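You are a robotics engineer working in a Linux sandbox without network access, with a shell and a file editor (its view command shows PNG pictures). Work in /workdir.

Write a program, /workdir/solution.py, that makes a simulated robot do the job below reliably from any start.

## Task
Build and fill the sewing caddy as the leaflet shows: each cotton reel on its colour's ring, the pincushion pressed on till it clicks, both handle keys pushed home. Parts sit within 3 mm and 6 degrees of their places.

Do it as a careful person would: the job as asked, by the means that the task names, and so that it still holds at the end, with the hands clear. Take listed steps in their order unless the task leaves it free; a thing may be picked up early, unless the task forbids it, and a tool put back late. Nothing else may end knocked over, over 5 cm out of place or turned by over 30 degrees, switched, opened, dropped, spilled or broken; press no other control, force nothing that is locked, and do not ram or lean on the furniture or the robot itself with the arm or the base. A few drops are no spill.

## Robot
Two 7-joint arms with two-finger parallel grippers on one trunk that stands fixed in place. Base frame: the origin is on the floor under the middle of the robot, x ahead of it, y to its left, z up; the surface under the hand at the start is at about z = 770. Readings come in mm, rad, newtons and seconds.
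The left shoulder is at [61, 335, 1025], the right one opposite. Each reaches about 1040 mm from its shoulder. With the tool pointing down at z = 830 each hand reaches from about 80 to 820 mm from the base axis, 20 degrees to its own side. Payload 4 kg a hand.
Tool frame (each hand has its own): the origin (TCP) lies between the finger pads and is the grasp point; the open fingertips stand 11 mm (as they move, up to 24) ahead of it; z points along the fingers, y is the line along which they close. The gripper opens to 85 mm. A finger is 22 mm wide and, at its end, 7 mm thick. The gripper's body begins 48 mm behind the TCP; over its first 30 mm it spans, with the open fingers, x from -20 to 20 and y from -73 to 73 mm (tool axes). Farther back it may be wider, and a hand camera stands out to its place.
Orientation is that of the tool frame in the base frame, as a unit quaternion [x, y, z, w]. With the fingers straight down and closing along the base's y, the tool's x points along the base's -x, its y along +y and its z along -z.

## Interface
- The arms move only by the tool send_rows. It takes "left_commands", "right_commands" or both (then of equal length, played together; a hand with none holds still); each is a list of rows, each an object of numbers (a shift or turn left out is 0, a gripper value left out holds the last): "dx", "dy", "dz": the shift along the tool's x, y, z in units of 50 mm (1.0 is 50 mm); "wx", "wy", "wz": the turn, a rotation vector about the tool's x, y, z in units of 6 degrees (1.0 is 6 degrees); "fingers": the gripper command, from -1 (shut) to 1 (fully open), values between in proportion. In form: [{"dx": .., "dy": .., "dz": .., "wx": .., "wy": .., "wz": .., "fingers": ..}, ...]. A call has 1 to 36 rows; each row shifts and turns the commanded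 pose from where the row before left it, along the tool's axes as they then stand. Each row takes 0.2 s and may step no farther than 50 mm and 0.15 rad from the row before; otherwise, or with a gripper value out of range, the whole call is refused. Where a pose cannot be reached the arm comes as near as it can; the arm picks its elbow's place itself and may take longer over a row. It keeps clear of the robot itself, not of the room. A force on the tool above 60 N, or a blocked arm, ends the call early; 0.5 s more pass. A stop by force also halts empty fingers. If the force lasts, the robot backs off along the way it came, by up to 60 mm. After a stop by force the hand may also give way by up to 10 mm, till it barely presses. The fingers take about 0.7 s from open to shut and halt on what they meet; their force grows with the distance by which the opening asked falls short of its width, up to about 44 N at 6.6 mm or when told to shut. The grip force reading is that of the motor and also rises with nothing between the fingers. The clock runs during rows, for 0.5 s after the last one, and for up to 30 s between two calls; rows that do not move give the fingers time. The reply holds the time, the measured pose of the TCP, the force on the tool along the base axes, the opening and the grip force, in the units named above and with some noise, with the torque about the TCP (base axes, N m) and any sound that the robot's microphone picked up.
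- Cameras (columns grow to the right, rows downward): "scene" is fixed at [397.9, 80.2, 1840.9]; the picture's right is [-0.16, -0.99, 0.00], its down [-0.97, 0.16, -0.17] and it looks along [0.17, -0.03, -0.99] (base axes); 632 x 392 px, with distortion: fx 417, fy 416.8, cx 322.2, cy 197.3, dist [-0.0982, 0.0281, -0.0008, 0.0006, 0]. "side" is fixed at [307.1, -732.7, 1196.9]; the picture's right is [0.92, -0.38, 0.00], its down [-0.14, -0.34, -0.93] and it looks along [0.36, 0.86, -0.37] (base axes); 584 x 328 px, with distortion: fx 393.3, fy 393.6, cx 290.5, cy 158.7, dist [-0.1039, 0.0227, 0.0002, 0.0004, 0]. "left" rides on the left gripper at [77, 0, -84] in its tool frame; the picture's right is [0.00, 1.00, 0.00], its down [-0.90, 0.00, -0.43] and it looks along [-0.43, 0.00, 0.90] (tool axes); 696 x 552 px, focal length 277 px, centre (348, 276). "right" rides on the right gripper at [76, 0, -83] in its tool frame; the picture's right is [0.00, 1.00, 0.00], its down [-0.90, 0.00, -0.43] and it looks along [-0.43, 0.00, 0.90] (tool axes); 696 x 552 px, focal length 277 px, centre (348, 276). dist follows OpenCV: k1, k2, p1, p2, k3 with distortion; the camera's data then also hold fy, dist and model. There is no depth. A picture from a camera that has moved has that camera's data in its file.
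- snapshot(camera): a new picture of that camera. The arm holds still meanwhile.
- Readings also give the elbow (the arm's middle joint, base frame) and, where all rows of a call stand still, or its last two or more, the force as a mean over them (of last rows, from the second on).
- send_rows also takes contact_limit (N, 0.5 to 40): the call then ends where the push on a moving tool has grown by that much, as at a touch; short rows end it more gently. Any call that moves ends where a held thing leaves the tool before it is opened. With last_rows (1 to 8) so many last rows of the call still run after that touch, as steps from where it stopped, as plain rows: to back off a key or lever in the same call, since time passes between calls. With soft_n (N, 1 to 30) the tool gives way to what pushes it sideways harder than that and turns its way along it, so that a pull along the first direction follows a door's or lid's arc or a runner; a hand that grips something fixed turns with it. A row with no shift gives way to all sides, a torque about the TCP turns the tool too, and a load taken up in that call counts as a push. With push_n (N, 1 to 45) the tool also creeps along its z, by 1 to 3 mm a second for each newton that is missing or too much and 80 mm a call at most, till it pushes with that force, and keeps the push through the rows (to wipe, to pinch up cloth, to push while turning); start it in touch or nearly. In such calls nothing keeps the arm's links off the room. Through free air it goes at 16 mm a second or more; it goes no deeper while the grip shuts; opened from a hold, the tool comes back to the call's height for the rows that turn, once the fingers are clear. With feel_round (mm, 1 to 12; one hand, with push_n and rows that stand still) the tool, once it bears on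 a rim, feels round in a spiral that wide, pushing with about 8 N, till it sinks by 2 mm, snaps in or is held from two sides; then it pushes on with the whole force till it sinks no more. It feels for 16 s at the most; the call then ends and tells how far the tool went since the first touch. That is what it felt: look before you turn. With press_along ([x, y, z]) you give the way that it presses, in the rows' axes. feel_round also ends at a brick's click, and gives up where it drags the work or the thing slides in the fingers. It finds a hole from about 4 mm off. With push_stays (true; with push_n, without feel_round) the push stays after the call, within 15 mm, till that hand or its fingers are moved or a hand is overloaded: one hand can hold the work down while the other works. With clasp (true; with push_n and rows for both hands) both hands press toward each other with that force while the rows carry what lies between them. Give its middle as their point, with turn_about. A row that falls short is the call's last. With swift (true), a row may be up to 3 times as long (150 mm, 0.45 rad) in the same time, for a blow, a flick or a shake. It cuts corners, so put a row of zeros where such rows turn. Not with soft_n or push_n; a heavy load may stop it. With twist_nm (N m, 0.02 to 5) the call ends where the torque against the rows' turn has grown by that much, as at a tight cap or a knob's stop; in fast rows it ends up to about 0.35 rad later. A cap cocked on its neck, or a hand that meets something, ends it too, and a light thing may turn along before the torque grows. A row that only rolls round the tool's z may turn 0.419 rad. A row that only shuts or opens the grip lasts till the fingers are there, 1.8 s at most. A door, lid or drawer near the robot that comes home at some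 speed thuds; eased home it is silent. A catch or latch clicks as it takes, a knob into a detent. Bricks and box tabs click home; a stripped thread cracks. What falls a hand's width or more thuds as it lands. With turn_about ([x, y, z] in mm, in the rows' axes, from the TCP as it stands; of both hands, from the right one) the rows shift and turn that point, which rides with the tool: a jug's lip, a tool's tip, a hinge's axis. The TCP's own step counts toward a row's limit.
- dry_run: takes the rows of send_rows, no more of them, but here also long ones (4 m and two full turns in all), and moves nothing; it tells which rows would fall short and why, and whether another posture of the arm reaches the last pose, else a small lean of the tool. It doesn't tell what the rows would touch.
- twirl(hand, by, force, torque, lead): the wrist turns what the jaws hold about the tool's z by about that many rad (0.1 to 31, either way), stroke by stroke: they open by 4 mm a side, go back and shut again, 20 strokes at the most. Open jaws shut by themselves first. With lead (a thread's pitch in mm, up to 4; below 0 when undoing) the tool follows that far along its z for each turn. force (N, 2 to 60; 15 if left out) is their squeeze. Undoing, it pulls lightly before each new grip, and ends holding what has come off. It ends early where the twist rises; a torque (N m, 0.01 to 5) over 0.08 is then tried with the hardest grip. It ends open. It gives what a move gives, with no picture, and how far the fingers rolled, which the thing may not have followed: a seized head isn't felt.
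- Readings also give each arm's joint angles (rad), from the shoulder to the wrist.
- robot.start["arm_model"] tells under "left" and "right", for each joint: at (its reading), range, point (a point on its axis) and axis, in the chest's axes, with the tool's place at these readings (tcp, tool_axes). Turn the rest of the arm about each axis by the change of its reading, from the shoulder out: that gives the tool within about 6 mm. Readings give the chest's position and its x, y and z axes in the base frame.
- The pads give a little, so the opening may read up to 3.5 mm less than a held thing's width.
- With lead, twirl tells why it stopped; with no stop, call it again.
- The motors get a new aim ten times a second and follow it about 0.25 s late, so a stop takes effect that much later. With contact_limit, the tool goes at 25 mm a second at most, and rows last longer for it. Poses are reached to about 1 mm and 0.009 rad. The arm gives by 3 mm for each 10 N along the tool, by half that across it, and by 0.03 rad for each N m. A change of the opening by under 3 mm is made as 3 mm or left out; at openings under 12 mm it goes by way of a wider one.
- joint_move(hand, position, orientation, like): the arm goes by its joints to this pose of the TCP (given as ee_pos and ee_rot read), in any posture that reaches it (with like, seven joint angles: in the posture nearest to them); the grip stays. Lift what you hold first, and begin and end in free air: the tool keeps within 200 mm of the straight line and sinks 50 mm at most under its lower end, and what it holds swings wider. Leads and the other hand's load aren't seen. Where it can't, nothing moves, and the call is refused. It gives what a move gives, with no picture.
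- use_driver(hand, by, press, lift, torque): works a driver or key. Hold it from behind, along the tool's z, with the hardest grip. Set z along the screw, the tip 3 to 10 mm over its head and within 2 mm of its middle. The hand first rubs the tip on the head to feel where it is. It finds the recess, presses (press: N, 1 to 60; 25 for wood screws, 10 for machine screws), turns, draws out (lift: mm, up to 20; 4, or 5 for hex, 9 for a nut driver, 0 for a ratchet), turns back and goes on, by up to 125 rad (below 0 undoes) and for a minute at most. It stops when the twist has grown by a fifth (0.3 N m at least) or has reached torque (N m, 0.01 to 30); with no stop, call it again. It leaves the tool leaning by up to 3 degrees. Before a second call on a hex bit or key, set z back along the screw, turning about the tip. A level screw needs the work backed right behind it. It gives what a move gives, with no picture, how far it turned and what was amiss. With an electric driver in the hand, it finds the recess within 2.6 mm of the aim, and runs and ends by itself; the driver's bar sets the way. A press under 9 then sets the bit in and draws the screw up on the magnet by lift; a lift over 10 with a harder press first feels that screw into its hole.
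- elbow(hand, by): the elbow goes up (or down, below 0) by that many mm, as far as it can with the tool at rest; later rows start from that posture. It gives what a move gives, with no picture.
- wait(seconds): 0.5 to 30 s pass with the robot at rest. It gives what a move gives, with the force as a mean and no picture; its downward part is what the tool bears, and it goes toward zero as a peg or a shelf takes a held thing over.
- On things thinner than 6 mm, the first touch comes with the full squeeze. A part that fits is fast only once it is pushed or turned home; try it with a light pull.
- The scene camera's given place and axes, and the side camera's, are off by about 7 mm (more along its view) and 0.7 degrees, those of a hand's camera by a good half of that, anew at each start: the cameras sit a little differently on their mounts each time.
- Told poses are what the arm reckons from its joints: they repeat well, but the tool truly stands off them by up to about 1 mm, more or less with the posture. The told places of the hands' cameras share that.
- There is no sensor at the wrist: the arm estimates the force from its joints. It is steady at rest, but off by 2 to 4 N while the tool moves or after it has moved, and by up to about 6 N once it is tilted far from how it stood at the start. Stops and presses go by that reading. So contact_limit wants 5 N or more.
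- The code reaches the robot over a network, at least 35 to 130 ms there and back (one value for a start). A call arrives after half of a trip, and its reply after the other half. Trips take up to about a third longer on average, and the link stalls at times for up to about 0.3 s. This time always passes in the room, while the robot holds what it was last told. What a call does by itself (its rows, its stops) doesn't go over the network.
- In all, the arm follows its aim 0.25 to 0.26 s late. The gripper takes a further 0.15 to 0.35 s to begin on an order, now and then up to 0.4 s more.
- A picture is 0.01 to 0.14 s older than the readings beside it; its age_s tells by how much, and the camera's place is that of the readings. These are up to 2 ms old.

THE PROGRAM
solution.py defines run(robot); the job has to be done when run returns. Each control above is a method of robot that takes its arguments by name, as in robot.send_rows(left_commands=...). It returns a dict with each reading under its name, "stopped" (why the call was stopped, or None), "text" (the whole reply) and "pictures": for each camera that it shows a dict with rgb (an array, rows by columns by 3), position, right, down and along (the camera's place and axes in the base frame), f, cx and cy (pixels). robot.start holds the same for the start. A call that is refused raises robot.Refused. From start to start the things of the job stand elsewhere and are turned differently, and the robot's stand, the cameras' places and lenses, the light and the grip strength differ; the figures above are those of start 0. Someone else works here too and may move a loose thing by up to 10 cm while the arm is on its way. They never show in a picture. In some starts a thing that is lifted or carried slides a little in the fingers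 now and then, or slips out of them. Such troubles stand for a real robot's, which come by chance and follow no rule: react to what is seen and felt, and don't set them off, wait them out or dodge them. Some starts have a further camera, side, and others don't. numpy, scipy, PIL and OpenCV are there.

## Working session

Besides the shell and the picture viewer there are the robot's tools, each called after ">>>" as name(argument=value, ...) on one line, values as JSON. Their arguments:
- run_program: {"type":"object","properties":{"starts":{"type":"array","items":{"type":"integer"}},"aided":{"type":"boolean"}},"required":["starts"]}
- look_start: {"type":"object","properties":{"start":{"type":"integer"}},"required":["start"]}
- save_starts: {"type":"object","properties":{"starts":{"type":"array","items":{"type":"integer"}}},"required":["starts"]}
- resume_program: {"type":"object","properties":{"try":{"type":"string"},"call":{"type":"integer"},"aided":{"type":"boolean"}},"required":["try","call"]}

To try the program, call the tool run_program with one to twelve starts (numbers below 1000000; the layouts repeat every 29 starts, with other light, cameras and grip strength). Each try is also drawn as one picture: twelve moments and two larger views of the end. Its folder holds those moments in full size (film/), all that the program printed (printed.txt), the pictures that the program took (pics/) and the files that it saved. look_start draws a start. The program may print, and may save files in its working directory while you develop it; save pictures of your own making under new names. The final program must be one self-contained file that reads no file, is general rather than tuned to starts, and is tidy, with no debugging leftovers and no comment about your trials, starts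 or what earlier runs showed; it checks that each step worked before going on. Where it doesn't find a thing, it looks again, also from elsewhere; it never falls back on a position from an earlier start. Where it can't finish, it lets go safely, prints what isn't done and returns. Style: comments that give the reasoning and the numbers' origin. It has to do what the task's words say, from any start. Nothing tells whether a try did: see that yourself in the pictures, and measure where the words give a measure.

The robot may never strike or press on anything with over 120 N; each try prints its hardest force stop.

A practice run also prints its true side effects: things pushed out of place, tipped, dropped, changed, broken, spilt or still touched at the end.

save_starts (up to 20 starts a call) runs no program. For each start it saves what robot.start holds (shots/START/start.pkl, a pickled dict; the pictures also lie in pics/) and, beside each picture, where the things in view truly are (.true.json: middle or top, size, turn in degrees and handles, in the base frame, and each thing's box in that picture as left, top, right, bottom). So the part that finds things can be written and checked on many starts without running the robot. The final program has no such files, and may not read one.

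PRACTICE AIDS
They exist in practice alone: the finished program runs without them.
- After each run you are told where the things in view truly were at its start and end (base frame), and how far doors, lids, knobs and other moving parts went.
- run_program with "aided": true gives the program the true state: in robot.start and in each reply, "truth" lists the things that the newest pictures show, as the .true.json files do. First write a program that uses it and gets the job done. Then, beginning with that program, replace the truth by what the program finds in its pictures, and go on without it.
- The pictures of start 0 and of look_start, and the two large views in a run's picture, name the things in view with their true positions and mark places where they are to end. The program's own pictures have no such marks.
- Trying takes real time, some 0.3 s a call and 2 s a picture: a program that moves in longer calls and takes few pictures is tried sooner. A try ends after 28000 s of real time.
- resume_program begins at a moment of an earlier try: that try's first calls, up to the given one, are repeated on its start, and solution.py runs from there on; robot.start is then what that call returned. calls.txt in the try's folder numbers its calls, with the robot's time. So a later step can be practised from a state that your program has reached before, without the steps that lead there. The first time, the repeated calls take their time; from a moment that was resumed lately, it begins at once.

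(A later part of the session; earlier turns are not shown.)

```bash
cd /workdir; cat src/c_vision.py
```

```text
# ---------------------------------------------------------------- seeing

class Thing:
    """Something with a pose.  It rides on its parent: a rack, the base, a hand or nothing."""

    def __init__(self, name, shape, local, parent=None):
        self.name, self.shape, self.local, self.parent = name, shape, local, parent
        self.known = False

    @property
    def pose(self):
        return self.local if self.parent is None else self.parent.pose @ self.local

    def put(self, pose, parent):
        self.parent = parent
        self.local = pose if parent is None else inverse(parent.pose) @ pose

    def solids(self):
        return self.shape.solids.at(self.pose)

    def skin(self):
        return carry(self.pose, self.shape.skin)

    def middle(self):
        return carry(self.pose, self.shape.middle)


@dataclass
class Sighting:
    """Where the edge samples of one thing were found in one picture."""
    view: "View"
    thing: Thing
    points: np.ndarray      # in the thing's frame
    found: np.ndarray       # pixels
    normals: np.ndarray
    strength: np.ndarray    # 0 where there is no edge, 1 for a clear one


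class Camera:
    """A hand camera at a tool pose.  Its own pose has x to the right, y down and z along the view."""

    parent = None

    def __init__(self, arm, tool_pose, robot):
        self.arm, self.tool, self.robot = arm, tool_pose, robot
        self.local = tool_pose @ arm.mount
        self.focal, self.centre, self.size = arm.lens

    @property
    def pose(self):
        return self.local

    @property
    def eye(self):
        return self.local[:3, 3]

    def project(self, points):
        seen = (points - self.eye) @ self.local[:3, :3]
        return seen[..., :2] / np.maximum(seen[..., 2:], 1) * self.focal + self.centre

    def shows(self, points, solids):
        pixels = self.project(points)
        shown = np.all((pixels > 5) & (pixels < self.size - 6), 1)
        shown[shown] = ~solids.hide(self.eye, points[shown])
        # The robot's outline is a strong edge of its own: keep 1 mm off it.
        shown[shown] = ~self.robot.hide(self.eye, points[shown], grow=1.0)
        return shown

    def visible_edges(self, thing, solids):
        points, ways = thing.shape.samples(thing.pose, self.eye)
        # An edge that points at the camera has no direction in the picture.
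        shown = self.shows(points, solids) & (np.abs(np.sum(unit(points - self.eye) * ways, 1)) < 0.97)
        return points[shown], ways[shown]


class View(Camera):
    """The picture that a hand's camera takes now."""

    def __init__(self, arm):
        super().__init__(arm, arm.pose, arm.solids() + arm.other.solids())
        rgb = arm.robot.snapshot(camera=arm.side)["pictures"][arm.side]["rgb"]
        self.rgb = rgb  #dev
        rgb = np.minimum(rgb / np.percentile(rgb, 99.8), 1).astype(np.float32)
        self.lab = cv2.GaussianBlur(cv2.cvtColor(rgb, cv2.COLOR_RGB2Lab), (0, 0), 0.6)
        keep_view(self)  #dev

    @staticmethod
    def read(image, pixels):
        pixels = pixels.astype(np.float32)
        return cv2.remap(image, pixels[..., 0], pixels[..., 1], cv2.INTER_LINEAR)

    def sight(self, thing, solids, reach):
        """Looks across each edge sample, up to reach pixels either way, for a step in colour."""
        points, ways = self.visible_edges(thing, solids)
        if not len(points):
            return None
        pixels = self.project(points)
        along = unit(self.project(points + 0.1 * ways) - pixels)
        normals = np.column_stack([-along[:, 1], along[:, 0]])
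        offsets = np.arange(-reach - 1, reach + 1.01, 0.25)
        across = pixels[:, None] + normals[:, None] * offsets[:, None]
        profile = sum(self.read(self.lab, across + k * along[:, None]) for k in (-1.5, -0.5, 0.5, 1.5))
        slope = np.linalg.norm(profile[:, 6:] - profile[:, :-6], axis=2) / 6    # Lab per pixel
        before, here, after, offsets = slope[:, :-2], slope[:, 1:-1], slope[:, 2:], offsets[4:-4]
        peaks = np.where((here >= after) & (here > before), here, 0)
        best = np.arange(len(points)), np.argmax(peaks * np.exp(-0.7 * (offsets / reach) ** 2), 1)
        bend = np.minimum(before[best] - 2 * here[best] + after[best], -1e-6)
        offset = offsets[best[1]] + 0.125 * np.clip((before[best] - after[best]) / bend, -1, 1)
        # Wood grain and noise stay under about 1.2 a pixel; a plain edge has 5 or more.
        strength = np.clip((peaks[best] - 1.2) / 4, 0, 1)
        return Sighting(self, thing, carry(inverse(thing.pose), points),
                        pixels + normals * offset[:, None], normals, strength)

    def colour(self, points, solids):
        """The median Lab colour of those of the points that are in sight, or None."""
        points = points[self.shows(points, solids)]
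        return np.median(self.read(self.lab, self.project(points)[None])[0], 0) if len(points) > 3 else None

    def edge_field(self, blur, explained):
        """Each pixel's edge as a vector at twice its angle, so that either contrast counts alike."""
        gx, gy = (cv2.Sobel(self.lab, cv2.CV_32F, *order, scale=0.125) for order in ((1, 0), (0, 1)))
        vector = np.dstack([np.sum(gx * gx - gy * gy, 2), np.sum(2 * gx * gy, 2)])
        power = np.linalg.norm(vector, axis=2, keepdims=True)
        vector *= np.clip((np.sqrt(power) - 1) / 4, 0, 1) / (power + 1e-6)
        coarse = np.stack(np.meshgrid(*[np.arange(2, n, 4) for n in self.size]), -1)
        rays = np.dstack([(coarse - self.centre) / self.focal, np.ones(coarse.shape[:2])])
        covered = self.robot.hide(self.eye, carry(self.pose, 600 * rays.reshape(-1, 3)), grow=2.0)
        mask = cv2.resize(covered.reshape(coarse.shape[:2]).astype(np.uint8), tuple(self.size))
        for points, ways in explained:
            for a, b in zip(self.project(points - 4 * ways), self.project(points + 4 * ways)):
                cv2.line(mask, tuple(a.round().astype(int)), tuple(b.round().astype(int)), 1, 3)
        vector[mask > 0] = 0
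        return cv2.GaussianBlur(vector, (0, 0), blur)


@dataclass
class Freedom:
    """Lets a fit move things or views together, by about shift (mm) and turn (degrees).

    Both hold for the three axes of pivot, a frame given in the members' own.
    """
    members: list
    shift: tuple
    turn: tuple
    pivot: np.ndarray = field(default_factory=frame)
    moved: np.ndarray = field(default_factory=lambda: np.zeros(6))

    def spread(self):
        return np.concatenate([np.ones(3) * self.shift, np.ones(3) * np.radians(self.turn)]) + 1e-6

    def move(self, step):
        self.moved = self.moved + step
        for member in self.members:
            member.local = member.local @ self.pivot @ twist(step) @ inverse(self.pivot)


def solids_of(things):
    return joined(thing.solids() for thing in things)


def misfit(sighting):
    """The samples' places, their distances (pixels) from the edges and those distances' slopes."""
    view, normals = sighting.view, sighting.normals
    points = carry(sighting.thing.pose, sighting.points)
    seen = (points - view.eye) @ view.pose[:3, :3]
    errors = np.sum((view.project(points) - sighting.found) * normals, 1)
    slopes = np.column_stack([normals, -np.sum(normals * seen[:, :2], 1) / seen[:, 2]])
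    return points, errors, (slopes * view.focal / seen[:, 2:]) @ view.pose[:3, :3].T


def fit(views, things, freedoms, scene, reaches=(4, 2, 1.25)):
    """Moves what the freedoms allow until the things' edges lie on those in the pictures.

    The scene's things may hide edges.
    """
    spread = np.concatenate([freedom.spread() for freedom in freedoms])
    for reach in reaches:
        solids = solids_of(scene)
        sightings = [view.sight(thing, solids, reach) for view in views for thing in things]
        for _ in range(4):
            normal = np.diag(spread ** -2)
            pull = np.concatenate([freedom.moved for freedom in freedoms]) / spread ** 2
            for sighting in filter(None, sightings):
                points, errors, slopes = misfit(sighting)
                jacobian = np.zeros((len(points), len(freedoms), 6))
                for k, freedom in enumerate(freedoms):
                    for member, sign in ((sighting.view, -1), (sighting.thing, 1), (sighting.thing.parent, 1)):
                        if member in freedom.members:
                            pivot = member.pose @ freedom.pivot
                            jacobian[:, k, :3] += sign * slopes @ pivot[:3, :3]
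                            jacobian[:, k, 3:] += sign * np.cross(points - pivot[:3, 3], slopes) @ pivot[:3, :3]
                jacobian = jacobian.reshape(len(points), -1)
                # A sample is good to half a pixel; a Cauchy weight sets stray edges aside.
                weights = sighting.strength / (1 + (errors / (0.3 * reach)) ** 2) / 0.5 ** 2
                normal += (jacobian.T * weights) @ jacobian
                pull += jacobian.T @ (weights * errors)
            for freedom, step in zip(freedoms, -np.linalg.solve(normal, pull).reshape(-1, 6)):
                freedom.move(step)


@dataclass
class Match:
    score: float    # the share of the visible edge samples that the pictures bear out
    count: int      # their number

    @property
    def evidence(self):
        """Above 0 where more samples lie on edges than chance would put there, about 3 in 10."""
        return self.count * (self.score - 0.3)

    def __repr__(self): return "%.2f/%d" % (self.score, self.count)  #dev


def match(views, things, scene):
    solids = solids_of(scene)
    sightings = filter(None, [view.sight(thing, solids, 1.5) for view in views for thing in things])
    borne = [np.minimum(2 * s.strength, 1) * np.exp(-(misfit(s)[1] / 0.9) ** 2) for s in sightings]
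    borne = np.concatenate(borne + [[]])
    return Match(float(borne.mean()) if len(borne) else 0.0, len(borne))


def choose(views, group, poses, scene, *play):
    """Fits group[0] from each of the poses and leaves it at the best; the rest ride on it."""
    thing, best = group[0], None
    for pose in poses:
        thing.put(pose, thing.parent)
        fit(views, group, [Freedom([thing], *play)], scene)
        found = match(views, group, scene)
        if best is None or found.evidence > best[0].evidence:
            best = found, thing.local
    found, thing.local = best
    return found


def search(views, group, plane, rest, span, step, yaws, known=(), count=8):
    """The likeliest poses of group[0] as it slides and turns in a plane, the best first.

    The poses tried are plane @ frame(x, y, yaw=yaw) @ rest with x and y within span; the rest of
    the group rides on the first.  Edges of the known things are left out of the pictures.
    """
    thing, before = group[0], group[0].local
    thing.put(plane @ rest, thing.parent)
    radius = max(np.linalg.norm(carry(inverse(plane) @ t.pose, t.shape.skin)[:, :2], axis=1).max() for t in group)
    cells, border = np.ceil(np.array(span) / step).astype(int), math.ceil(radius / step) + 1
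    grid = np.stack(np.meshgrid(*[np.arange(-n, n + 1) * step for n in cells + border], 0, indexing="ij"), -1)
    grid = carry(plane, grid[:, :, 0])
    scores = np.zeros((len(yaws), *(2 * cells + 1)), np.float32)
    for view in views:
        blur = max(0.8, 0.6 * step * view.focal / np.linalg.norm(view.eye - plane[:3, 3]))
        edges = view.edge_field(blur, [view.visible_edges(t, solids_of(known)) for t in known])
        layers, maps = {}, {}
        for score, yaw in zip(scores, yaws):
            thing.put(plane @ frame(yaw=yaw) @ rest, thing.parent)
            points, ways = map(np.vstack, zip(*[t.shape.samples(t.pose, view.eye) for t in group]))
            shown = np.flatnonzero(~solids_of(group).hide(view.eye, points))
            shown = shown[::len(shown) // 250 + 1]
            places = np.round(carry(inverse(plane), points[shown]) / step).astype(int)
            # One map for each height over the plane and each edge direction; a sample's part in
            # the score of all places is then a shifted copy of its map.
            for (i, j, level), way in zip(places, np.round(3 * ways[shown] @ plane[:3, :3])):
                way = max(tuple(way), tuple(-way))
                if level not in layers:
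                    layer = grid + level * step * plane[:3, 2]
                    layers[level] = layer, view.project(layer), view.read(edges, view.project(layer))
                if (level, way) not in maps:
                    layer, pixels, vectors = layers[level]
                    tx, ty = np.moveaxis(unit(view.project(layer + plane[:3, :3] @ way) - pixels), -1, 0)
                    maps[level, way] = (vectors[..., 0] * (ty * ty - tx * tx)
                                        - vectors[..., 1] * 2 * tx * ty).astype(np.float32) / len(shown)
                score += maps[level, way][border + i:, border + j:][:score.shape[0], :score.shape[1]]
    thing.local = before
    poses = []
    for _ in range(count):
        k, i, j = np.unravel_index(np.argmax(scores), scores.shape)
        poses.append(plane @ frame((i - cells[0]) * step, (j - cells[1]) * step, yaw=yaws[k]) @ rest)
        scores[max(k - 2, 0):k + 3, max(i - 2, 0):i + 3, max(j - 2, 0):j + 3] = -np.inf
    return poses
```

```bash
cd /workdir; cat src/d_arm.py src/e_steps.py
```

```text
# ---------------------------------------------------------------- the arms

def between(a, b, length, angle, other_way=False):
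    """Poses from a (left out) to b, at most length and angle apart.

    The change of heading is made about the vertical, so that an upright load stays upright.
    """
    yaw = wrap(heading_of(b) - heading_of(a))
    if other_way:
        yaw -= math.copysign(360, yaw)
    rest = turn_between(a, frame(yaw=-yaw) @ b)
    count = math.ceil(max(distance(a, b) / length, (abs(yaw) + np.degrees(np.linalg.norm(rest))) / angle, 1))
    shares = np.arange(1, count + 1)[:, None] / count
    poses = np.tile(np.eye(4), (count, 1, 1))
    poses[:, :3, :3] = (Rotation.from_rotvec(shares * math.radians(yaw) * UP).as_matrix() @ a[:3, :3]
                        @ Rotation.from_rotvec(shares * rest).as_matrix())
    poses[:, :3, 3] = a[:3, 3] + shares * (b[:3, 3] - a[:3, 3])
    return list(poses)


class Arm:
    """One arm.  Each move starts from the measured pose, so it also takes out the last one's error."""

    def __init__(self, robot, side):
        self.robot, self.side = robot, side
        self.other = self.load = None
        self.hold = 0.0    # the opening at which the fingers took the load
        self.clicked = False
        self.balked = []    # poses that it has failed to reach
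        self.outward = 1 if side == "left" else -1
        self.read(robot.start)
        model = robot.start["arm_model"][side]
        joints = np.array(model["point"] + [model["tcp"]]) @ np.array(robot.start["chest axes"])
        joints += robot.start["chest position"]
        self.shoulder = np.append(joints[0, :2], joints[1, 2])
        self.upper, self.fore, self.wrist = np.linalg.norm(np.diff(joints[[1, 3, 5, 7]], axis=0), axis=1)
        camera, picture = np.eye(4), robot.start["pictures"][side]
        camera[:3, :3] = Rotation.from_matrix(np.column_stack(
            [picture[axis] for axis in ("right", "down", "along")])).as_matrix()
        camera[:3, 3] = picture["position"]
        self.mount = inverse(self.pose) @ camera
        # The given centre counts from the picture's corner, array indices from a pixel's middle.
        self.lens = (picture["f"], np.array([picture["cx"], picture["cy"]]) - 0.5,
                     np.array(picture["rgb"].shape[1::-1]))

    def read(self, reply):
        self.pose = np.eye(4)
        self.pose[:3, :3] = Rotation.from_quat(reply[self.side + "_ee_rot"]).as_matrix()
        self.pose[:3, 3] = reply[self.side + "_ee_pos"]
        self.force = np.array(reply[self.side + "_wrist_force"])
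        self.elbow = np.array(reply[self.side + "_elbow"])
        self.joints = reply[self.side + "_joint angles"]
        self.width = min(max(reply[self.side + "_gripper_width"], 0.0), 85.4)

    def send(self, rows, **options):
        """Plays the rows; returns why they were cut short, or None."""
        for first in range(0, len(rows), 36):
            reply = self.robot.send_rows(**{self.side + "_commands": rows[first:first + 36]}, **options)
            self.read(reply)
            self.other.read(reply)
            self.clicked |= "heard: snap" in reply["text"]
            log_send(self, rows[first:first + 36], options, reply)  #dev
            for arm in (self, self.other):
                # Told to shut, the fingers close as soon as nothing is between them.
                if arm.load and arm.width < arm.hold - 3.5:
                    part, arm.load = arm.load, None
                    part.lose()
                    arm.grip(arm.hold + 7)
                    raise Trouble(f"the {part.name} slipped out of the {arm.side} hand")
            if "left the tool" in (reply["stopped"] or "") and self.load:
                self.send([{}] * 3)
            if reply["stopped"]:
                return reply["stopped"]
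        return None

    def follow(self, poses, opening=None, **options):
        rows = []
        self.goal = poses[-1]  #dev
        for a, b in zip([self.pose] + poses, poses):
            # A row counts in units of 50 mm and of 6 degrees.
            step = np.concatenate([(inverse(a) @ b)[:3, 3] / 50, np.degrees(turn_between(a, b)) / 6])
            rows.append(dict(zip(("dx", "dy", "dz", "wx", "wy", "wz"), step.tolist())))
        if opening is not None:
            rows[0]["fingers"] = min(opening / 42.5 - 1, 1.0)
        return self.send(rows, **options)

    def move(self, goal, step=10.0, **options):
        return self.follow(between(self.pose, goal, step, 3.0), **options)

    def settle(self, goal, within=0.5):
        """Joint friction leaves up to a millimetre of a move undone: ask again for the rest."""
        for _ in range(3):
            stopped = self.move(goal, contact_limit=8)
            if stopped or (np.linalg.norm((self.pose - goal)[:2, 3]) < within
                           and angle_between(self.pose, goal) < 0.5):
                break
        return stopped

    def grip(self, opening):
        row = {"fingers": min(opening / 42.5 - 1, 1.0)}
        if self.send([row]):
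            self.send([row] * 5)

    def press(self, way, force, rows=4, **options):
        along = (self.pose[:3, :3].T @ way).tolist()
        return self.send([{}] * rows, push_n=force, press_along=along, **options)

    def solids(self):
        wrist = carry(self.pose, [0, 0, -self.wrist])
        return (hand_solids(self.width).at(self.pose) + strut(wrist, self.elbow, 45, 45, True)
                + strut(self.elbow, self.shoulder, 50, 50, True))

    def facing(self, point, heading, tilt, away):
        """The pose from which the camera has the point so far away, in the clear part of its picture."""
        pose = tool(heading, tilt)
        sight = pose[:3, :3] @ self.mount[:3, :3] @ unit(np.array([0, -0.35, 1]))
        return shifted(pose, point - away * sight - pose[:3, :3] @ self.mount[:3, 3])

    def bearing(self, point):
        return math.degrees(math.atan2(point[1] - self.shoulder[1], point[0] - self.shoulder[0]))

    def posture(self, poses):
        """For each tool pose: the room left to the joints (below 0: out of reach), wrist and elbow.

        The elbow is taken to be up.  Room is in mm of reach, with 100 mm to a joint's radian.
        """
        poses = np.reshape(poses, (-1, 4, 4))
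        fingers = poses[:, :3, 2]
        wrist = poses[:, :3, 3] - self.wrist * fingers
        span = np.linalg.norm(wrist - self.shoulder, axis=1, keepdims=True)
        out = (wrist - self.shoulder) / span
        hinge = unit(np.cross(UP, out))
        along = (self.upper ** 2 - self.fore ** 2 + span ** 2) / (2 * span)
        lift = np.sqrt(np.maximum(self.upper ** 2 - along ** 2, 0))
        elbow = self.shoulder + along * out + lift * np.cross(out, hinge)
        forearm = unit(wrist - elbow)
        bend = unit(np.cross(forearm, fingers))
        roll, flex, spin = (np.arccos(np.clip(np.sum(a * b, 1), -1, 1))
                            for a, b in ((hinge, bend), (forearm, fingers), (-bend, poses[:, :3, 1])))
        # The wrist bends to 2.04 rad and rolls and spins to 3.05; straight, it would flip over.
        room = np.min([self.upper + self.fore - 12 - span[:, 0], span[:, 0] - 280, 100 * (1.95 - flex),
                       200 * (flex - 0.25), 100 * (2.2 - roll), 100 * (2.5 - spin)], 0)
        return room, wrist, elbow

    def room(self, poses):
        """As in posture, but none within 15 mm and 15 degrees of a pose that the arm has balked at."""
        poses = np.reshape(poses, (-1, 4, 4))
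        room = self.posture(poses)[0]
        for pose in self.balked:
            near = np.linalg.norm((poses - pose)[:, :3, 3], axis=1) < 15
            near &= np.sum(poses[:, :3, :3] * pose[:3, :3], (1, 2)) > 1 + 2 * math.cos(math.radians(15))
            room[near] = np.minimum(room[near], -1)
        return room


# ---------------------------------------------------------------- the leaflet's steps

@dataclass(eq=False)
class Grasp:
    pose: np.ndarray    # of the tool, in the frame of what it holds
    width: float
    cost: float = 0.0


def grasps(headings, width, low, depth, at=(0, 0), cost=0.0, tilts=range(-40, 51, 5)):
    """Grasps with the fingertips' lowest corner at height low.

    The pads lie over the point at with the spot that is depth behind their tips.
    """
    found = []
    for heading, tilt in itertools.product(headings, tilts):
        # A pad is 22 mm wide, so a tilt lowers one of its corners.
        height = low + depth * math.cos(math.radians(tilt)) + 11 * abs(math.sin(math.radians(tilt)))
        found.append(Grasp(tool(heading, tilt, (*at, height)) @ frame(z=depth - fingertip(width)), width, cost))
    return found


class Rest:
    """A way for a part to stand or lie on a flat top, and the grasps that it then offers."""

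    def __init__(self, pose, period, offered, steady=True):
        self.pose = pose        # of the part, in a frame on that top
        self.period = period    # turned about the vertical by this much, it is the same again
        self.steady = steady    # whether it can be set down so
        self.alike = [inverse(pose) @ frame(yaw=yaw) @ pose for yaw in range(0, 360, period)]
        self.grasps = [Grasp(inverse(pose) @ grasp.pose, grasp.width, grasp.cost) for grasp in offered]


ROUND = 10    # the period of round things: fine enough to choose a heading for the hand


def standing(period, offered, steady=True):
    return Rest(frame(), period, offered, steady)


def fallen(shape, turn, period, width, low, alongs=(0,), depth=3.0):
    """The part turned over, with its middle above the origin and grasps across its y there.

    A hand that leans one way as it takes the part and the other way as it lets go turns it
    through a right angle, so these grasps take in steep tilts.
    """
    pose = turn @ frame(*-shape.middle)
    pose[2, 3] -= carry(pose, shape.skin)[:, 2].min()
    return Rest(pose, period, [grasp for along in alongs for grasp in grasps(
        (0, 180), width, low, depth, (along, 0), tilts=range(-50, 61, 10))])


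@dataclass(eq=False)
class Kind:
    shape: Shape
    travel: float    # from where the part meets its hole or post to where it is home
    shorts: tuple    # how far before that it may be let go, if the fingers have no room
    rests: list      # as in the caddy first, then the fewer quarter turns from that the earlier


TOPPLED, UPSIDE_DOWN = frame(pitch=90), frame(pitch=180)
KINDS = {
    "divider": Kind(DIVIDER, 19, (0, 5, 10), [
        standing(180, grasps([90], 5, 21.5, 7) + grasps([90], 5, 21.5, 7, (0, -18), cost=3)
                 + grasps([0], 73, 21.5, 6, cost=8), steady=False),
        fallen(DIVIDER, TOPPLED, 180, 73, 0.8, (9, 0))]),
    "ribbon spool": Kind(RIBBON, 30, (8, 12, 18), [
        standing(ROUND, grasps([0], 44.4, 10, 4)),
        fallen(RIBBON, TOPPLED, 180, 44.4, 12, (6, 0))]),
    "thimble": Kind(THIMBLE, 15, (0, 4, 8), [
        standing(ROUND, grasps([0], 19, 4, 8)),
        fallen(THIMBLE, frame(pitch=96), 360, 19, 1.5),
        fallen(THIMBLE, UPSIDE_DOWN, ROUND, 20, 10)]),
    "pincushion": Kind(CUSHION, 7.5, (0, 3), [
        standing(ROUND, grasps([0], 43, 18, 3)),
        fallen(CUSHION, TOPPLED, 360, 43, 11, (2, -8)),
        fallen(CUSHION, UPSIDE_DOWN, ROUND, 43, 20)]),
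    "pin": Kind(PIN, 23.5, (0, 6, 12), [
        standing(ROUND, grasps([0], 6, 54, 14), steady=False),
        fallen(PIN, TOPPLED, 180, 6, 0.5, (26, 38, 14, 2))]),
    "reel": Kind(REEL, 61.5, (0, 15, 30), [
        standing(ROUND, grasps([0], 30, 30, 9) + grasps([0], 30, 37, 6, cost=3)),
        fallen(REEL, TOPPLED, 180, 30, 5, (20, 0))]),
    "upright": Kind(UPRIGHT, 26, (0, 10), [
        standing(180, grasps([90], 12, 98, 14) + grasps([0], 32, 92, 12, cost=2)),
        fallen(UPRIGHT, TOPPLED, 360, 32, 1.2, (25, 0, -30, -60)),
        fallen(UPRIGHT, TOPPLED @ frame(yaw=90), 360, 12, 6, (25, 0, -30, -60), depth=6)]),
    "handle bar": Kind(BAR, 31, (0,), [
        standing(180, grasps([0], 34, -4, 8) + grasps([0], 34, 1, 6, cost=2))]),
    "key": Kind(KEY, 24, (12, 15, 18), [
        standing(360, grasps([0, 180], 16, 2.5, 4, (-2, 0))),
        fallen(KEY, frame(pitch=-90), 360, 16, 1.2),
        fallen(KEY, frame(roll=90), 360, 15, 1.2, (-12,)),
        fallen(KEY, frame(roll=-90), 360, 15, 1.2, (-12,)),
        fallen(KEY, frame(roll=180), 360, 16, 1.2, (-12,))]),
}


class Part(Thing):
    """A part of the kit, with its seat: the pose in the base's frame in which it is home."""

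    def __init__(self, name, rack, place, seat):
        self.kind = KINDS[name]
        super().__init__(name, self.kind.shape, place, rack)
        self.seat, self.rest = seat, self.kind.rests[0]
        self.done = False
        self.origin = None    # its pose and rest when it was last picked up
        self.target = None    # where it is being carried
        self.attempts = 0     # how often it has been offered to its seat in the present grasp

    def lose(self):
        """Its whereabouts are unknown from now on; its pose is where it was last."""
        self.put(self.pose, None)
        self.known = self.done = False

    def pivot(self):
        """A frame in the part's middle whose z is up as the part rests."""
        pivot = inverse(self.rest.pose)
        pivot[:3, 3] = self.shape.middle
        return pivot

    def short_of(self, goal, short):
        """The pose so far before the goal: a key goes home along its shank, all else straight down."""
        return shifted(goal, -short * goal[:3, 0] if self.shape is KEY else short * UP)


def kit(reel_rack, wood_rack):
    """The leaflet's steps in their order, with each part where its rack has a place for it."""
    return [
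        [Part("divider", wood_rack, frame(x, -5, -12), frame(side * SLOT_X, POST_Y, -19))
         for x, side in ((-10, 1), (-70, -1))],
        *[[Part(name, reel_rack, frame(x, -95), frame(post, POST_Y, POCKET_FLOOR))]
          for name, x, post in (("ribbon spool", 72, 71), ("thimble", 0, 0), ("pincushion", -72, -71))],
        [Part("pin", reel_rack, frame(42 * k, 100, -19), frame(x, RING_Y, -23.5))
         for k, x in zip(range(-2, 3), RING_X)],
        [Part("reel", reel_rack, frame(*place), frame(x, RING_Y))
         for place, x in zip(((0, -25), (-36, 35), (72, -25), (-72, -25), (36, 35)), RING_X)],
        [Part("upright", wood_rack, frame(x, 85, -20), frame(side * MORTISE_X, 0, -26))
         for x, side in ((-10, 1), (-70, -1))],
        [Part("handle bar", wood_rack, frame(68, 0, 10, 90), frame(z=SHOULDER_Z))],
        # A key is home when its head meets the tenon: half a tenon and half a head before its middle.
        [Part("key", wood_rack, frame(x, -104, 0, 90), frame(yaw=yaw) @ frame(MORTISE_X - 14, 0, SHOULDER_Z + 12))
         for x, yaw in ((-10, 0), (-70, 180))]]
```

```bash
cd /workdir; cat src/f_room.py
```

```text
# ---------------------------------------------------------------- moving among the things

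TABLE = 770.0    # the table's height as the task gives it; the pictures refine it
HOVER = 14.0     # how far over its hole or post a part is lined up


@dataclass
class Target:
    """The poses, all equally good, to which a part may be brought."""
    rest: Rest
    goals: list
    hovers: list     # for each goal, where the last straight stretch begins
    shorts: tuple
    seated: bool
    margin: float = 1.2    # to be kept between the fingers and other things
    landings: dict = field(default_factory=dict)


@dataclass
class Landing:
    cost: float
    goal: np.ndarray
    hover: np.ndarray
    short: float


@dataclass
class Plan:
    cost: float
    arm: Arm
    grasp: Grasp
    pick: np.ndarray    # the part's pose as the grasp takes it
    target: Target


def awkwardness(tool_pose):
    """Some tilt lets the hand's camera look straight down; much of it shortens the pads' contact."""
    tilt = tilt_of(tool_pose)
    return ((tilt - 12) / 20) ** 2 if -56 < tilt < 81 else math.inf


def detours(arm, start, goal):
    """Ways from start to goal, as their corners: straight, then over the top, then roundabout."""
    yield [start, goal]
    top = max(start[2, 3], goal[2, 3])

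    def corner(pose, height, draw, aside=0.0):
        inward = unit((arm.shoulder - pose[:3, 3]) * [1, 1, 0])
        return shifted(pose, (top + height - pose[2, 3]) * UP + draw * inward + aside * np.cross(UP, inward))

    # Far out the arm can't rise much, so the way may also be drawn in toward the shoulder.
    for height in (0, 25, 50, 80, 110, 150, 200):
        for draws in ((0, 0), (60, 0), (0, 60), (60, 60), (160, 160)):
            yield [start, corner(start, height, draws[0]), corner(goal, height, draws[1]), goal]
    chance = np.random.default_rng(0)
    for _ in range(120):
        yield [start, *[corner(pose, *chance.uniform((-20, -10, -120), (160, 200, 120))) for pose in (start, goal)], goal]


class Room:
    """What stands where, and the ways between."""

    def __init__(self, robot):
        self.arms = Arm(robot, "left"), Arm(robot, "right")
        self.arms[0].other, self.arms[1].other = self.arms[::-1]
        self.base = Thing("base", BASE, frame(z=TABLE + 36))
        self.racks = Thing("reel rack", REEL_RACK, frame(z=TABLE + 24)), Thing("wood rack", WOOD_RACK, frame(z=TABLE + 26))
        self.steps = kit(*self.racks)
        self.parts = sum(self.steps, [])
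        self.table = TABLE
        self.fixed = Solids()
        self.skins = {}

    @property
    def things(self):
        return [thing for thing in (self.base, *self.racks, *self.parts) if thing.known]

    def obstacles(self, *without):
        return self.fixed + solids_of(t for t in self.things if t not in without and t.parent not in self.arms)

    def hand_skin(self, opening):
        opening = min(round(opening), 85)
        if opening not in self.skins:
            self.skins[opening] = hand_solids(opening).skin(5.0)
        return self.skins[opening]

    @staticmethod
    def apart(arm, pose, skin, other):
        """How far this arm, at that pose, stays from the other arm's solids."""
        _, wrist, elbow = arm.posture(pose)
        links = np.vstack([np.linspace(wrist[0], elbow[0], 8), np.linspace(elbow[0], arm.shoulder, 8)])
        return min(other.gap(carry(pose, skin[::3]), 60), other.gap(links, 110) - 50)

    def route(self, arm, start, goal, skin, obstacles, other):
        """A way that keeps 12 mm from the things and 25 from the other arm, as its legs, or None.

        Less will do near an end that has less room itself.
        """
        ends = [obstacles.gap(carry(pose, skin)) for pose in (start, goal)]
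        room = min(0, arm.room([start, goal]).min()) - 4
        near = min(25, *[self.apart(arm, pose, skin, other) - 5 for pose in (start, goal)])

        def clear(pose):
            need = min(12, *[min(gap, 3) + 0.3 * np.linalg.norm((pose - end)[:2, 3])
                             for gap, end in zip(ends, (start, goal))])
            return obstacles.gap(carry(pose, skin), 13) > need - 0.7

        for corners, other_way in itertools.product(detours(arm, start, goal), (False, True)):
            legs = list(zip(corners, corners[1:], [other_way] if len(corners) == 2 else [False, other_way, False]))
            poses = sum((between(a, b, 12, 5, turn) for a, b, turn in legs), [])
            if other_way and abs(wrap(heading_of(goal) - heading_of(start))) < 60 or arm.room(poses).min() < room:
                continue
            if all(map(clear, poses[::4] + poses)) \
                    and all(self.apart(arm, pose, skin, other) > near for pose in poses[::3]):
                return legs
        return None

    def travel(self, arm, goal, opening=None, may_clear=True):
        """Takes the hand to the goal; the other arm steps back if it is in the way."""
        skin = self.hand_skin(max(arm.width, opening or 0))
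        if opening is not None:
            skin = np.vstack([skin, self.hand_skin(min(arm.width, opening))[::2]])
        if arm.load:
            skin = np.vstack([skin, carry(arm.load.local, arm.load.shape.skin)])
        legs = self.route(arm, arm.pose, goal, skin, self.obstacles(), Solids())
        if legs and not all(self.apart(arm, pose, skin, arm.other.solids()) > 25
                            for a, b, turn in legs for pose in between(a, b, 30, 12, turn)):
            if may_clear:
                self.withdraw(arm.other)
            legs = self.route(arm, arm.pose, goal, skin, self.obstacles(), arm.other.solids())
        if legs is None:
            arm.balked.append(goal)
            raise Trouble(f"there is no clear way for the {arm.side} hand")
        poses = []
        for a, b, other_way in legs:
            if distance(a, b) > 1 or angle_between(a, b) > 0.2:
                # A row that stands still keeps the arm from cutting the corner.
                poses += between(a, b, 30 if arm.load else 45, 8, other_way) + [b]
        stopped = arm.follow(poses or [goal], opening)
        if stopped or distance(arm.pose, goal) > 8 or angle_between(arm.pose, goal) > 3:
            if not stopped:
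                arm.balked.append(goal)
            raise Trouble(f"the {arm.side} hand didn't get there: {stopped or 'it fell short'}")

    def withdraw(self, arm):
        """Draws the arm back to its own side, above everything on the table."""
        goal = tool(0, 15, (arm.shoulder[0] + 370, arm.shoulder[1] + 60 * arm.outward, self.table + 270))
        if distance(arm.pose, goal) > 20:
            self.travel(arm, goal, may_clear=False)

    def free(self, arm, pose, margin=15):
        """Whether the empty hand can be at this pose."""
        return arm.room(pose)[0] > 0 and self.obstacles().gap(carry(pose, self.hand_skin(85))) > margin

    def stance(self, arm, tools, raised, opening, obstacles, margin=1.2):
        """The best of the tool poses for this arm, as (cost, index), or None.

        The arm has to reach the raised pose that goes with it too, and to get away upward.
        """
        tools = np.array(tools)
        room = np.minimum(arm.room(tools), arm.room(raised))
        # The arm is most at ease well within its reach, its hand heading away from its shoulder.
        askew = np.array([wrap(heading_of(pose) - arm.bearing(pose[:3, 3])) for pose in tools])
        costs = np.maximum(45 - np.minimum(room, arm.room(frame(z=60) @ raised)), 0) / 9 + (askew / 70) ** 2
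        best, skin = None, self.hand_skin(opening)
        for k in np.argsort(costs):
            if best and costs[k] >= best[0]:
                break
            if room[k] < 0:
                continue
            gap = obstacles.gap(carry(tools[k], skin), 4)
            if gap > margin:
                gap = min(gap, *[obstacles.gap(carry(shifted(tools[k], z * UP), skin), 4) for z in (15, 35)])
            if gap > margin and not (best and best[0] < costs[k] + 4 - gap):
                best = costs[k] + 4 - gap, k
        return best

    def seating(self, part):
        """The part's seat as a target."""
        rest, travel = part.kind.rests[0], part.kind.travel
        goals = [self.base.pose @ part.seat @ turn for turn in rest.alike]
        back, up = (travel + 5, HOVER) if part.shape is KEY else (travel, HOVER)
        return Target(rest, goals, [shifted(part.short_of(goal, back), up * UP) for goal in goals], part.kind.shorts, True)

    def clearing(self, part, rest):
        """The roomiest spots of bare table between the robot and the kit, as a target."""
        others = solids_of(thing for thing in self.things if thing is not part)
        # The table begins some 300 mm before the robot; both arms reach best in the middle.
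        spots = [np.array([x, y, self.table]) for x in range(380, 620, 20) for y in range(-380, 381, 20)]
        spots.sort(key=lambda spot: 0.12 * math.hypot(spot[0] - 450, spot[1]) - others.gap(spot[None], 90))
        chosen = []
        for spot in spots:
            if len(chosen) < 3 and all(np.linalg.norm(spot - other) > 140 for other in chosen):
                chosen.append(spot)
        turns = range(0, 360, 30 if rest.period > ROUND else ROUND)
        goals = [frame(*spot, yaw=yaw) @ rest.pose for spot in chosen for yaw in turns]
        goals = [goal for goal in goals if others.gap(carry(goal, part.shape.skin)) > 12]
        return Target(rest, goals, [shifted(goal, 25 * UP) for goal in goals], (0, 3), False)

    def landing(self, arm, part, grasp, target):
        """How this arm best brings the part to the target in this grasp, or None."""
        if (arm, grasp) not in target.landings:
            target.landings[arm, grasp] = None
            for short in target.shorts if target.goals and awkwardness(target.goals[0] @ grasp.pose) < math.inf else ():
                ends = [part.short_of(goal, short) if target.seated else shifted(goal, short * UP) for goal in target.goals]
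                best = self.stance(arm, np.array(ends) @ grasp.pose, np.array(target.hovers) @ grasp.pose,
                                   grasp.width + 6, self.obstacles(part), target.margin)
                if best:
                    cost, k = best
                    target.landings[arm, grasp] = Landing(cost + (short - target.shorts[0]) / 2, target.goals[k], target.hovers[k], short)
                    break
        return target.landings[arm, grasp]

    def plan(self, part, pose, rest, target, routed=True):
        """The easiest way for one hand to take the part from this pose to the target, or None."""
        def least(grasp):
            return grasp.cost + awkwardness(pose @ grasp.pose) + awkwardness(target.goals[0] @ grasp.pose)

        obstacles, best = self.obstacles(part), None
        picks = np.array([pose @ turn for turn in rest.alike])
        for grasp, arm in itertools.product(sorted(rest.grasps, key=least) if target.goals else (), self.arms):
            if least(grasp) >= (best.cost if best else math.inf):
                break
            put = self.landing(arm, part, grasp, target)
            # The fingertips may come right down to what the part lies on: they feel their way there.
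            tools = frame(z=1.5) @ picks @ grasp.pose
            pick = put and self.stance(arm, tools, frame(z=35) @ tools, grasp.width + 10, obstacles)
            if not pick or (best and best.cost <= least(grasp) + pick[0] + put.cost):
                continue
            skin = np.vstack([self.hand_skin(grasp.width), carry(inverse(grasp.pose), part.shape.skin)])
            if not routed or self.route(arm, frame(z=35) @ tools[pick[1]], put.hover @ grasp.pose, skin, obstacles, Solids()):
                best = Plan(least(grasp) + pick[0] + put.cost, arm, grasp, picks[pick[1]], target)
                if not routed:
                    break
        return best

    def plan_relay(self, part):
        """A way to a clear spot where the part lies better for the rest of its way, or None."""
        seat, rests = self.seating(part), part.kind.rests
        targets = [self.clearing(part, rest) for rest in rests[:rests.index(part.rest) + 1] if rest.steady]
        for target in targets:
            onward = [k for k, goal in enumerate(target.goals) if self.plan(part, goal, target.rest, seat, routed=False)]
            good = Target(target.rest, [target.goals[k] for k in onward], [target.hovers[k] for k in onward], target.shorts, False)
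            plan = self.plan(part, part.pose, part.rest, good)
            if plan:
                return plan
        return next(filter(None, (self.plan(part, part.pose, part.rest, target) for target in targets)), None)
```

```bash
cd /workdir; cat src/g_look.py
```

```text
# ---------------------------------------------------------------- finding the kit

class Bench(Room):
    """Keeps track of the kit with the hand cameras."""

    def riders(self, thing):
        return [part for part in self.parts if part.parent is thing and part.known]

    def glance(self, arm, point, askew, tilt, away):
        """A view of the point with the hand heading askew of its bearing, or None if it can't be had."""
        for back in (0, 12, 25):
            pose = arm.facing(point, arm.bearing(point) + askew, tilt + back, away + 2 * back)
            if self.free(arm, pose):
                try:
                    self.travel(arm, pose)
                    return View(arm)
                except Trouble as trouble:
                    log("glance", trouble)  #dev
                    continue
        return None

    def hunt(self, thing, views, arms, yaws=range(0, 360, 3), play=1.0):
        """Finds a thing that stands level anywhere on the table, with further views if need be."""
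        group = [thing] + self.riders(thing)
        known = [other for other in self.things if other not in group]
        further = ((arm, np.array([x, y * arm.outward, self.table]))
                   for x, y in ((660, 330), (560, 60), (760, 150), (520, 460)) for arm in arms)
        before = thing.local
        while True:
            for view in filter(None, views):
                ahead = view.pose[:3, :3] @ [0, -0.45, 1]
                centre = view.eye + ahead * (self.table - view.eye[2]) / min(ahead[2], -0.6)
                poses = search([view], group, frame(*centre[:2], before[2, 3]), frame(), (240, 360), 3, yaws, known, 6)
                found = choose([view], group, poses, known + group, (8, 8, play), (0.1, 0.1, 5))
                log("hunt", thing.name, found, show(thing.pose))  #dev
                if found.score > 0.5 and found.count > 0.2 * len(thing.shape.edges) + 40:
                    thing.known = True
                    return
                thing.local = before
            arm, point = next(further, (None, None))
            if arm is None:
                raise Trouble(f"the {thing.name} is nowhere to be seen")
            views = [self.glance(arm, point, 0, 30, 430)]

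    def calibrate(self, arm):
        """Works out how the camera really sits on the hand, from views all round the base."""
        for _ in range(3):
            views = [self.glance(arm, self.base.pose[:3, 3], *vantage) for vantage in (
                (55, 12, 320), (25, 42, 330), (0, 5, 370), (-25, 42, 330), (-60, 12, 320))]
            views = [view for view in views if view]
            mount = Freedom(views, 6, 0.7)
            freedoms = [mount, Freedom([self.base], (10, 10, 6), (0.1, 0.1, 3))]
            fit(views, [self.base], freedoms + [Freedom([view], 0.25, 0.05) for view in views],
                [self.base], (14, 8, 4, 2, 1.25))
            scores = [match([view], [self.base], [self.base]).score for view in views]
            log("calibrate", arm.side, mount.moved * [1, 1, 1, 57.3, 57.3, 57.3], np.round(scores, 2), show(self.base.pose))  #dev
            if len(views) > 2 and min(scores) > 0.6:
                arm.mount = arm.mount @ twist(mount.moved)
                return
            self.hunt(self.base, views[::-1], [arm], play=8)
        raise Trouble(f"the {arm.side} camera's views of the base don't agree")

    def leaflet(self, views):
        """The leaflet as an obstacle: a wide pale sheet that leans back from the far side."""
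        xs, ys = np.arange(620, 1000, 5.0), np.arange(-450, 450, 5.0)
        grid = np.stack(np.meshgrid(xs, ys, self.table, indexing="ij"), -1).reshape(-1, 3)
        pale = np.zeros(len(grid), bool)
        for view in views:
            lab = view.read(view.lab, view.project(grid).reshape(len(xs), -1, 2)).reshape(-1, 3)
            pale |= (lab[:, 0] > 60) & (np.hypot(lab[:, 1], lab[:, 2]) < 16) & view.shows(grid, solids_of(self.things))
        rows = np.flatnonzero(pale.reshape(len(xs), -1).sum(1) > 30)
        edge = xs[rows[0]] - 10 if len(rows) else xs[-1] - 50
        log("leaflet", edge)  #dev
        return box(0, 80, -450, 450, 0, 330).at(frame(edge, 0, self.table, pitch=24))

    def sort_reels(self, views):
        """Gives each reel the seat on the ring that is nearest to its thread in colour."""
        reels = [part for part in self.parts if part.shape is REEL]
        seats, solids = [reel.seat for reel in reels], solids_of(self.things)

        def tint(pose, points):
            found = [view.colour(carry(pose, points), solids) for view in views]
            found = [lab for lab in found if lab is not None]
            if not found:
                raise Trouble("a colour can't be seen")
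            # Shade changes how strong a colour is, but not its hue; white has none.
            _, a, b = np.median(found, 0)
            return np.array([a, b]) / max(math.hypot(a, b), 25)

        rings = np.array([tint(self.base.pose @ seat, circle(16.4, 0)[:, :3]) for seat in seats])
        threads = np.array([tint(reel.pose, np.vstack([circle(13.8, z)[:, :3] for z in (15, 28)])) for reel in reels])
        unlike = np.linalg.norm(threads[:, None] - rings, axis=2)
        for i, j in zip(*linear_sum_assignment(unlike)):
            reels[i].seat = seats[j]
        log("colours", unlike[linear_sum_assignment(unlike)], [int(r.seat[0, 3]) for r in reels])  #dev

    def survey(self):
        """Finds the base, the racks and the parts, and calibrates both cameras on the base."""
        # Until all is found, the hands keep above the tallest part: a racked upright, 157 mm.
        self.fixed = box(200, 1500, -1200, 1200, 0, self.table + 160)
        for arm in self.arms:
            # Heading along the forearm, the camera is on the far side and the wrist can turn both ways.
            x, y, _ = arm.pose[:3, 3] - arm.elbow
            arm.follow(between(arm.pose, tool(math.degrees(math.atan2(y, x)), 0, arm.pose[:3, 3]), 45, 8))
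        views = []
        for arm in self.arms[::-1]:
            self.travel(arm, tool(0, 30, (arm.shoulder[0] + 380, 230 * arm.outward, self.table + 310)))
            views.insert(0, View(arm))
        self.hunt(self.base, views, self.arms, play=8)
        for arm in self.arms:
            self.calibrate(arm)
        self.base.local = levelled(self.base.pose)
        self.table = self.base.pose[2, 3] - 36
        for view in views:
            view.local = view.tool @ view.arm.mount
        for rack, order in zip(self.racks, (-1, 1)):
            rack.local[2, 3] += self.table - TABLE
            for part in self.parts:
                part.known |= part.parent is rack and part.shape is not UPRIGHT
            self.hunt(rack, views[::order], self.arms[::order])
        # An upright stands either in its socket or loose on the table.
        uprights = [part for part in self.parts if part.shape is UPRIGHT]
        views.append(self.glance(self.arms[0], carry(self.racks[1].pose, [-60, 40, 40]), 0, 40, 380))
        views = [view for view in views if view]
        for part in uprights:
            found = choose(views[::2], [part], [part.pose], self.things + [part], (1, 1, 0.5), (0.3, 0.3, 1))
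            log("racked", found)  #dev
            part.known = found.score > 0.45
        for part in uprights:
            if not part.known:
                part.put(frame(z=self.table), None)
                self.hunt(part, views[::-1], self.arms, range(0, 180, 10), 0.5)
        self.sort_reels(views)
        self.fixed = box(200, 1500, -1200, 1200, 0, self.table) + self.leaflet(views)

    def measure(self, thing, views):
        """Fits a thing to the views near where it should be."""
        if not isinstance(thing, Part):
            thing.local = levelled(thing.local)
            fit(views, [thing] + self.riders(thing), [Freedom([thing], (3, 3, 0.7), (0.1, 0.1, 1.5))], self.things)
            return match(views, [thing], self.things)
        if thing.parent and thing.local[2, 3] < -5:
            play = (0.3, 0.3, 0.1), (0.1, 0.1, 0.3)    # a socket holds its part
        else:
            play = (3, 3, 0.2), (0.1, 0.1, 3)
        return choose(views, [thing], [thing.pose], self.things, *play, thing.pivot())

    def review(self, views, focus):
        """Measures a part and what it stands on, and checks its neighbours.

        Someone may have moved any of them.  Returns whether one was found elsewhere.
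        """
        moved = False
        for thing in self.things:
            apart = np.linalg.norm(thing.skin()[:, :2] - focus.middle()[:2], axis=1).min()
            if thing.parent in (self.base, *self.arms) or apart > 130:
                continue
            local, pose = thing.local, thing.pose
            found = self.measure(thing, views)
            log("review", thing.name, found, show(thing.local)) if thing in (focus, focus.parent) or found.score < 0.3 and found.count > 19 else 0  #dev
            missing = found.score < 0.27 and found.count >= (12 if thing is focus else 25)
            if missing or thing not in (focus, focus.parent):
                thing.local = local
            if missing and not isinstance(thing, Part):
                self.hunt(thing, views, [arm for arm in self.arms if not arm.load])
            elif missing and not self.spot(thing, views, thing.middle(), 125) and thing is focus:
                thing.lose()
                raise Trouble(f"the {thing.name} isn't where it was")
            moved |= distance(pose, thing.pose) > 5 or angle_between(pose, thing.pose) > 6
        keep_state(self, views, focus)  #dev
        return moved

    def spot(self, part, views, centre, span):
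        """Searches the views for the part, standing or lying within span of the centre."""
        known = [thing for thing in self.things if thing is not part]
        obstacles, before = self.obstacles(part), (part.pose, part.parent, part.rest)
        radius = np.linalg.norm(part.shape.skin - part.shape.middle, axis=1).max()
        # It may have slid back to where it came from, or on into its seat.
        guesses = [([part.origin[0]], None, part.origin[1]),
                   ([part.short_of(self.base.pose @ part.seat, short) for short in np.arange(0, part.kind.travel, 5)],
                    self.base, part.kind.rests[0])] if part.origin else []
        # The tops that it may lie on: the table, a rack or the pocket's floor, and the base.
        for rest, height in itertools.product(part.kind.rests, (0, 23, 36)):
            plane = frame(*centre[:2], self.table + height)
            yaws = np.arange(0, rest.period, min(10, math.degrees(4 / radius)))
            poses = search(views, [part], plane, rest.pose, (span, span), 2, yaws, known, 6) if rest.steady else []
            guesses.append(([pose for pose in poses if abs(obstacles.gap(carry(pose, part.shape.skin))) < 5], None, rest))
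        best = Match(0, 0), *before
        for poses, parent, part.rest in guesses:
            if poses:
                found = choose(views, [part], poses, known + [part], (3, 3, 1.5), (2, 2, 4), part.pivot())
                log("   spot", part.name, found, show(part.pose)) if found.score > 0.35 else 0  #dev
                if found.score > 0.45 and found.evidence > max(best[0].evidence, 5):
                    best = found, part.pose, parent, part.rest
        found, pose, parent, part.rest = best
        part.put(pose, parent)
        part.known |= found.count > 0
        log("SPOT", part.name, found, show(part.pose), part.kind.rests.index(part.rest))  #dev
        keep_state(self, views, part)  #dev
        return found.count > 0

    def seek(self, part):
        """Looks for a lost part: where it was last, then in ever farther places on the table."""
        last = part.middle()
        places = [np.array([x, y, 0]) for x in (400, 600, 780) for y in range(-500, 501, 200)]
        for x, y, _ in [last] + sorted(places, key=lambda place: np.linalg.norm((place - last)[:2])):
            arm, point = self.arms[int(y < 0)], np.array([x, y, self.table + 20])
            views = [view for view in (self.glance(arm, point, askew, 25, 290) for askew in (40, -40)) if view]
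            if views and self.spot(part, views, point, 130):
                return
        raise Trouble(f"the {part.name} is nowhere to be seen")

    def post_watcher(self, watcher, part, along):
        """Brings a hand to where its camera best sees the part, if it can along the given line."""
        solids, holder = solids_of(self.things), watcher.other.solids()
        foot, across = part.pose[:3, 3], unit(np.cross(along, UP))
        poses = np.array([watcher.pose] + [watcher.facing(foot, heading, tilt, away) for heading in range(0, 360, 15)
                                           for tilt in (45, 60, -40, -55) for away in (215, 260, 320)])
        obstacles, skin, rated = self.obstacles(), self.hand_skin(watcher.width), []
        for k in np.flatnonzero(watcher.room(poses) > 10):
            pose = poses[k]
            if obstacles.gap(carry(pose, skin[::3])) < 22 or self.apart(watcher, pose, skin, holder) < 45:
                continue
            camera = Camera(watcher, pose, holder + hand_solids(watcher.width).at(pose))
            points, ways = camera.visible_edges(part, solids)
            # How many pixels each edge moves for a millimetre across, and for one upward.
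            rays = points - camera.eye
            slopes = unit(np.cross(rays, ways)) * camera.focal / np.linalg.norm(rays, axis=1, keepdims=True)
            worth = np.log(1 + np.sum((slopes @ across) ** 2)) + 0.3 * np.log(1 + np.sum(slopes[:, 2] ** 2))
            worth += 1.5 * abs(unit(foot - camera.eye) @ along)
            rated.append((worth + (0.6 if k == 0 else -angle_between(pose, watcher.pose) / 300), k))
        for _, k in sorted(rated, reverse=True)[:6]:
            try:
                if k:
                    self.travel(watcher, poses[k], may_clear=False)
                return
            except Trouble as trouble:
                log("watcher", trouble)  #dev
                if not part.known:
                    raise

    def line_up(self, arm, part):
        """Measures how the part lies in the fingers and where the base is, in the same pictures."""
        self.post_watcher(arm.other, part, arm.pose[:3, 1])
        views = [View(arm), View(arm.other)]
        base = self.measure(self.base, views[:1])
        if base.score < 0.35 and base.count > 60:
            self.hunt(self.base, views, [arm.other])
            return
        # The holding hand's camera sets the frame; the other arm's readings may be off from it.
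        freedoms = [Freedom([self.base], (3, 3, 1.5), (0.1, 0.1, 1.5)), Freedom(views[1:], 1.5, 0.3)]
        fit(views, [self.base], freedoms, self.things)
        # Between the pads a part can slide and turn only in their plane.
        pads = arm.pose @ frame(z=fingertip(arm.width) - 8, roll=90)
        nominal = part.local  #dev
        others = [thing for thing in self.things if thing is not part]
        slid = search(views, [part], pads, inverse(pads) @ part.pose, (20, 20), 1.5, range(-36, 37, 3), others, 3)
        play = (1.5, 1.5, 0.3), (0.25, 0.25, 1.5), inverse(part.pose) @ pads
        held = choose(views, [part], [part.pose], self.things, *play)
        local = part.local
        if choose(views, [part], slid, self.things, *play).evidence < 1.1 * held.evidence + 3:
            part.local = local
        held = match(views, [part], self.things)
        log("line_up", part.name, "base", show(self.base.pose), [match([v], [self.base], self.things) for v in views], "held", show(inverse(pads) @ part.pose @ inverse(nominal) @ inverse(arm.pose) @ pads), "SLID" if part.local is not local else "", [match([v], [part], self.things) for v in views])  #dev
        keep_state(self, views, part)  #dev

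    def proudness(self, part):
        """How far before its seat the pictures show the part; it counts as lost if they don't show it."""
        arm = min(self.arms, key=lambda arm: -distance(arm.pose, part.pose))
        camera = Camera(arm, arm.pose, arm.solids() + arm.other.solids())
        if len(camera.visible_edges(part, solids_of(self.things))[0]) < 15:
            self.post_watcher(arm, part, part.pose[:3, 1])
        views = [View(arm), View(arm.other)]
        fit(views, [self.base], [Freedom([view], 2, 0.3) for view in views], self.things)
        seat, expected = self.base.pose @ part.seat, part.pose
        play = (2 if part.shape is KEY else 0.5, 0.5, 1 if part.shape is KEY else 2), (0.5, 0.5, 0.5)
        found = choose(views, [part], [expected], self.things, *play)
        local = part.local
        poses = [part.short_of(seat, short) for short in np.arange(0, part.kind.travel + 3, 4)]
        if choose(views, [part], poses, self.things, *play).evidence < 1.1 * found.evidence + 3:
            part.local = local
        found = match(views, [part], self.things)
        x, _, z = (inverse(seat) @ part.pose)[:3, 3]
        log("CHECK", part.name, [match([v], [part], self.things) for v in views], show(inverse(seat) @ part.pose))  #dev
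        keep_state(self, views, part)  #dev
        proud = -x if part.shape is KEY else z
        part.put(part.short_of(seat, max(proud, 0)), self.base)
        if found.score < 0.27:
            part.lose()
            raise Trouble(f"the {part.name} isn't in its seat")
        return proud
```

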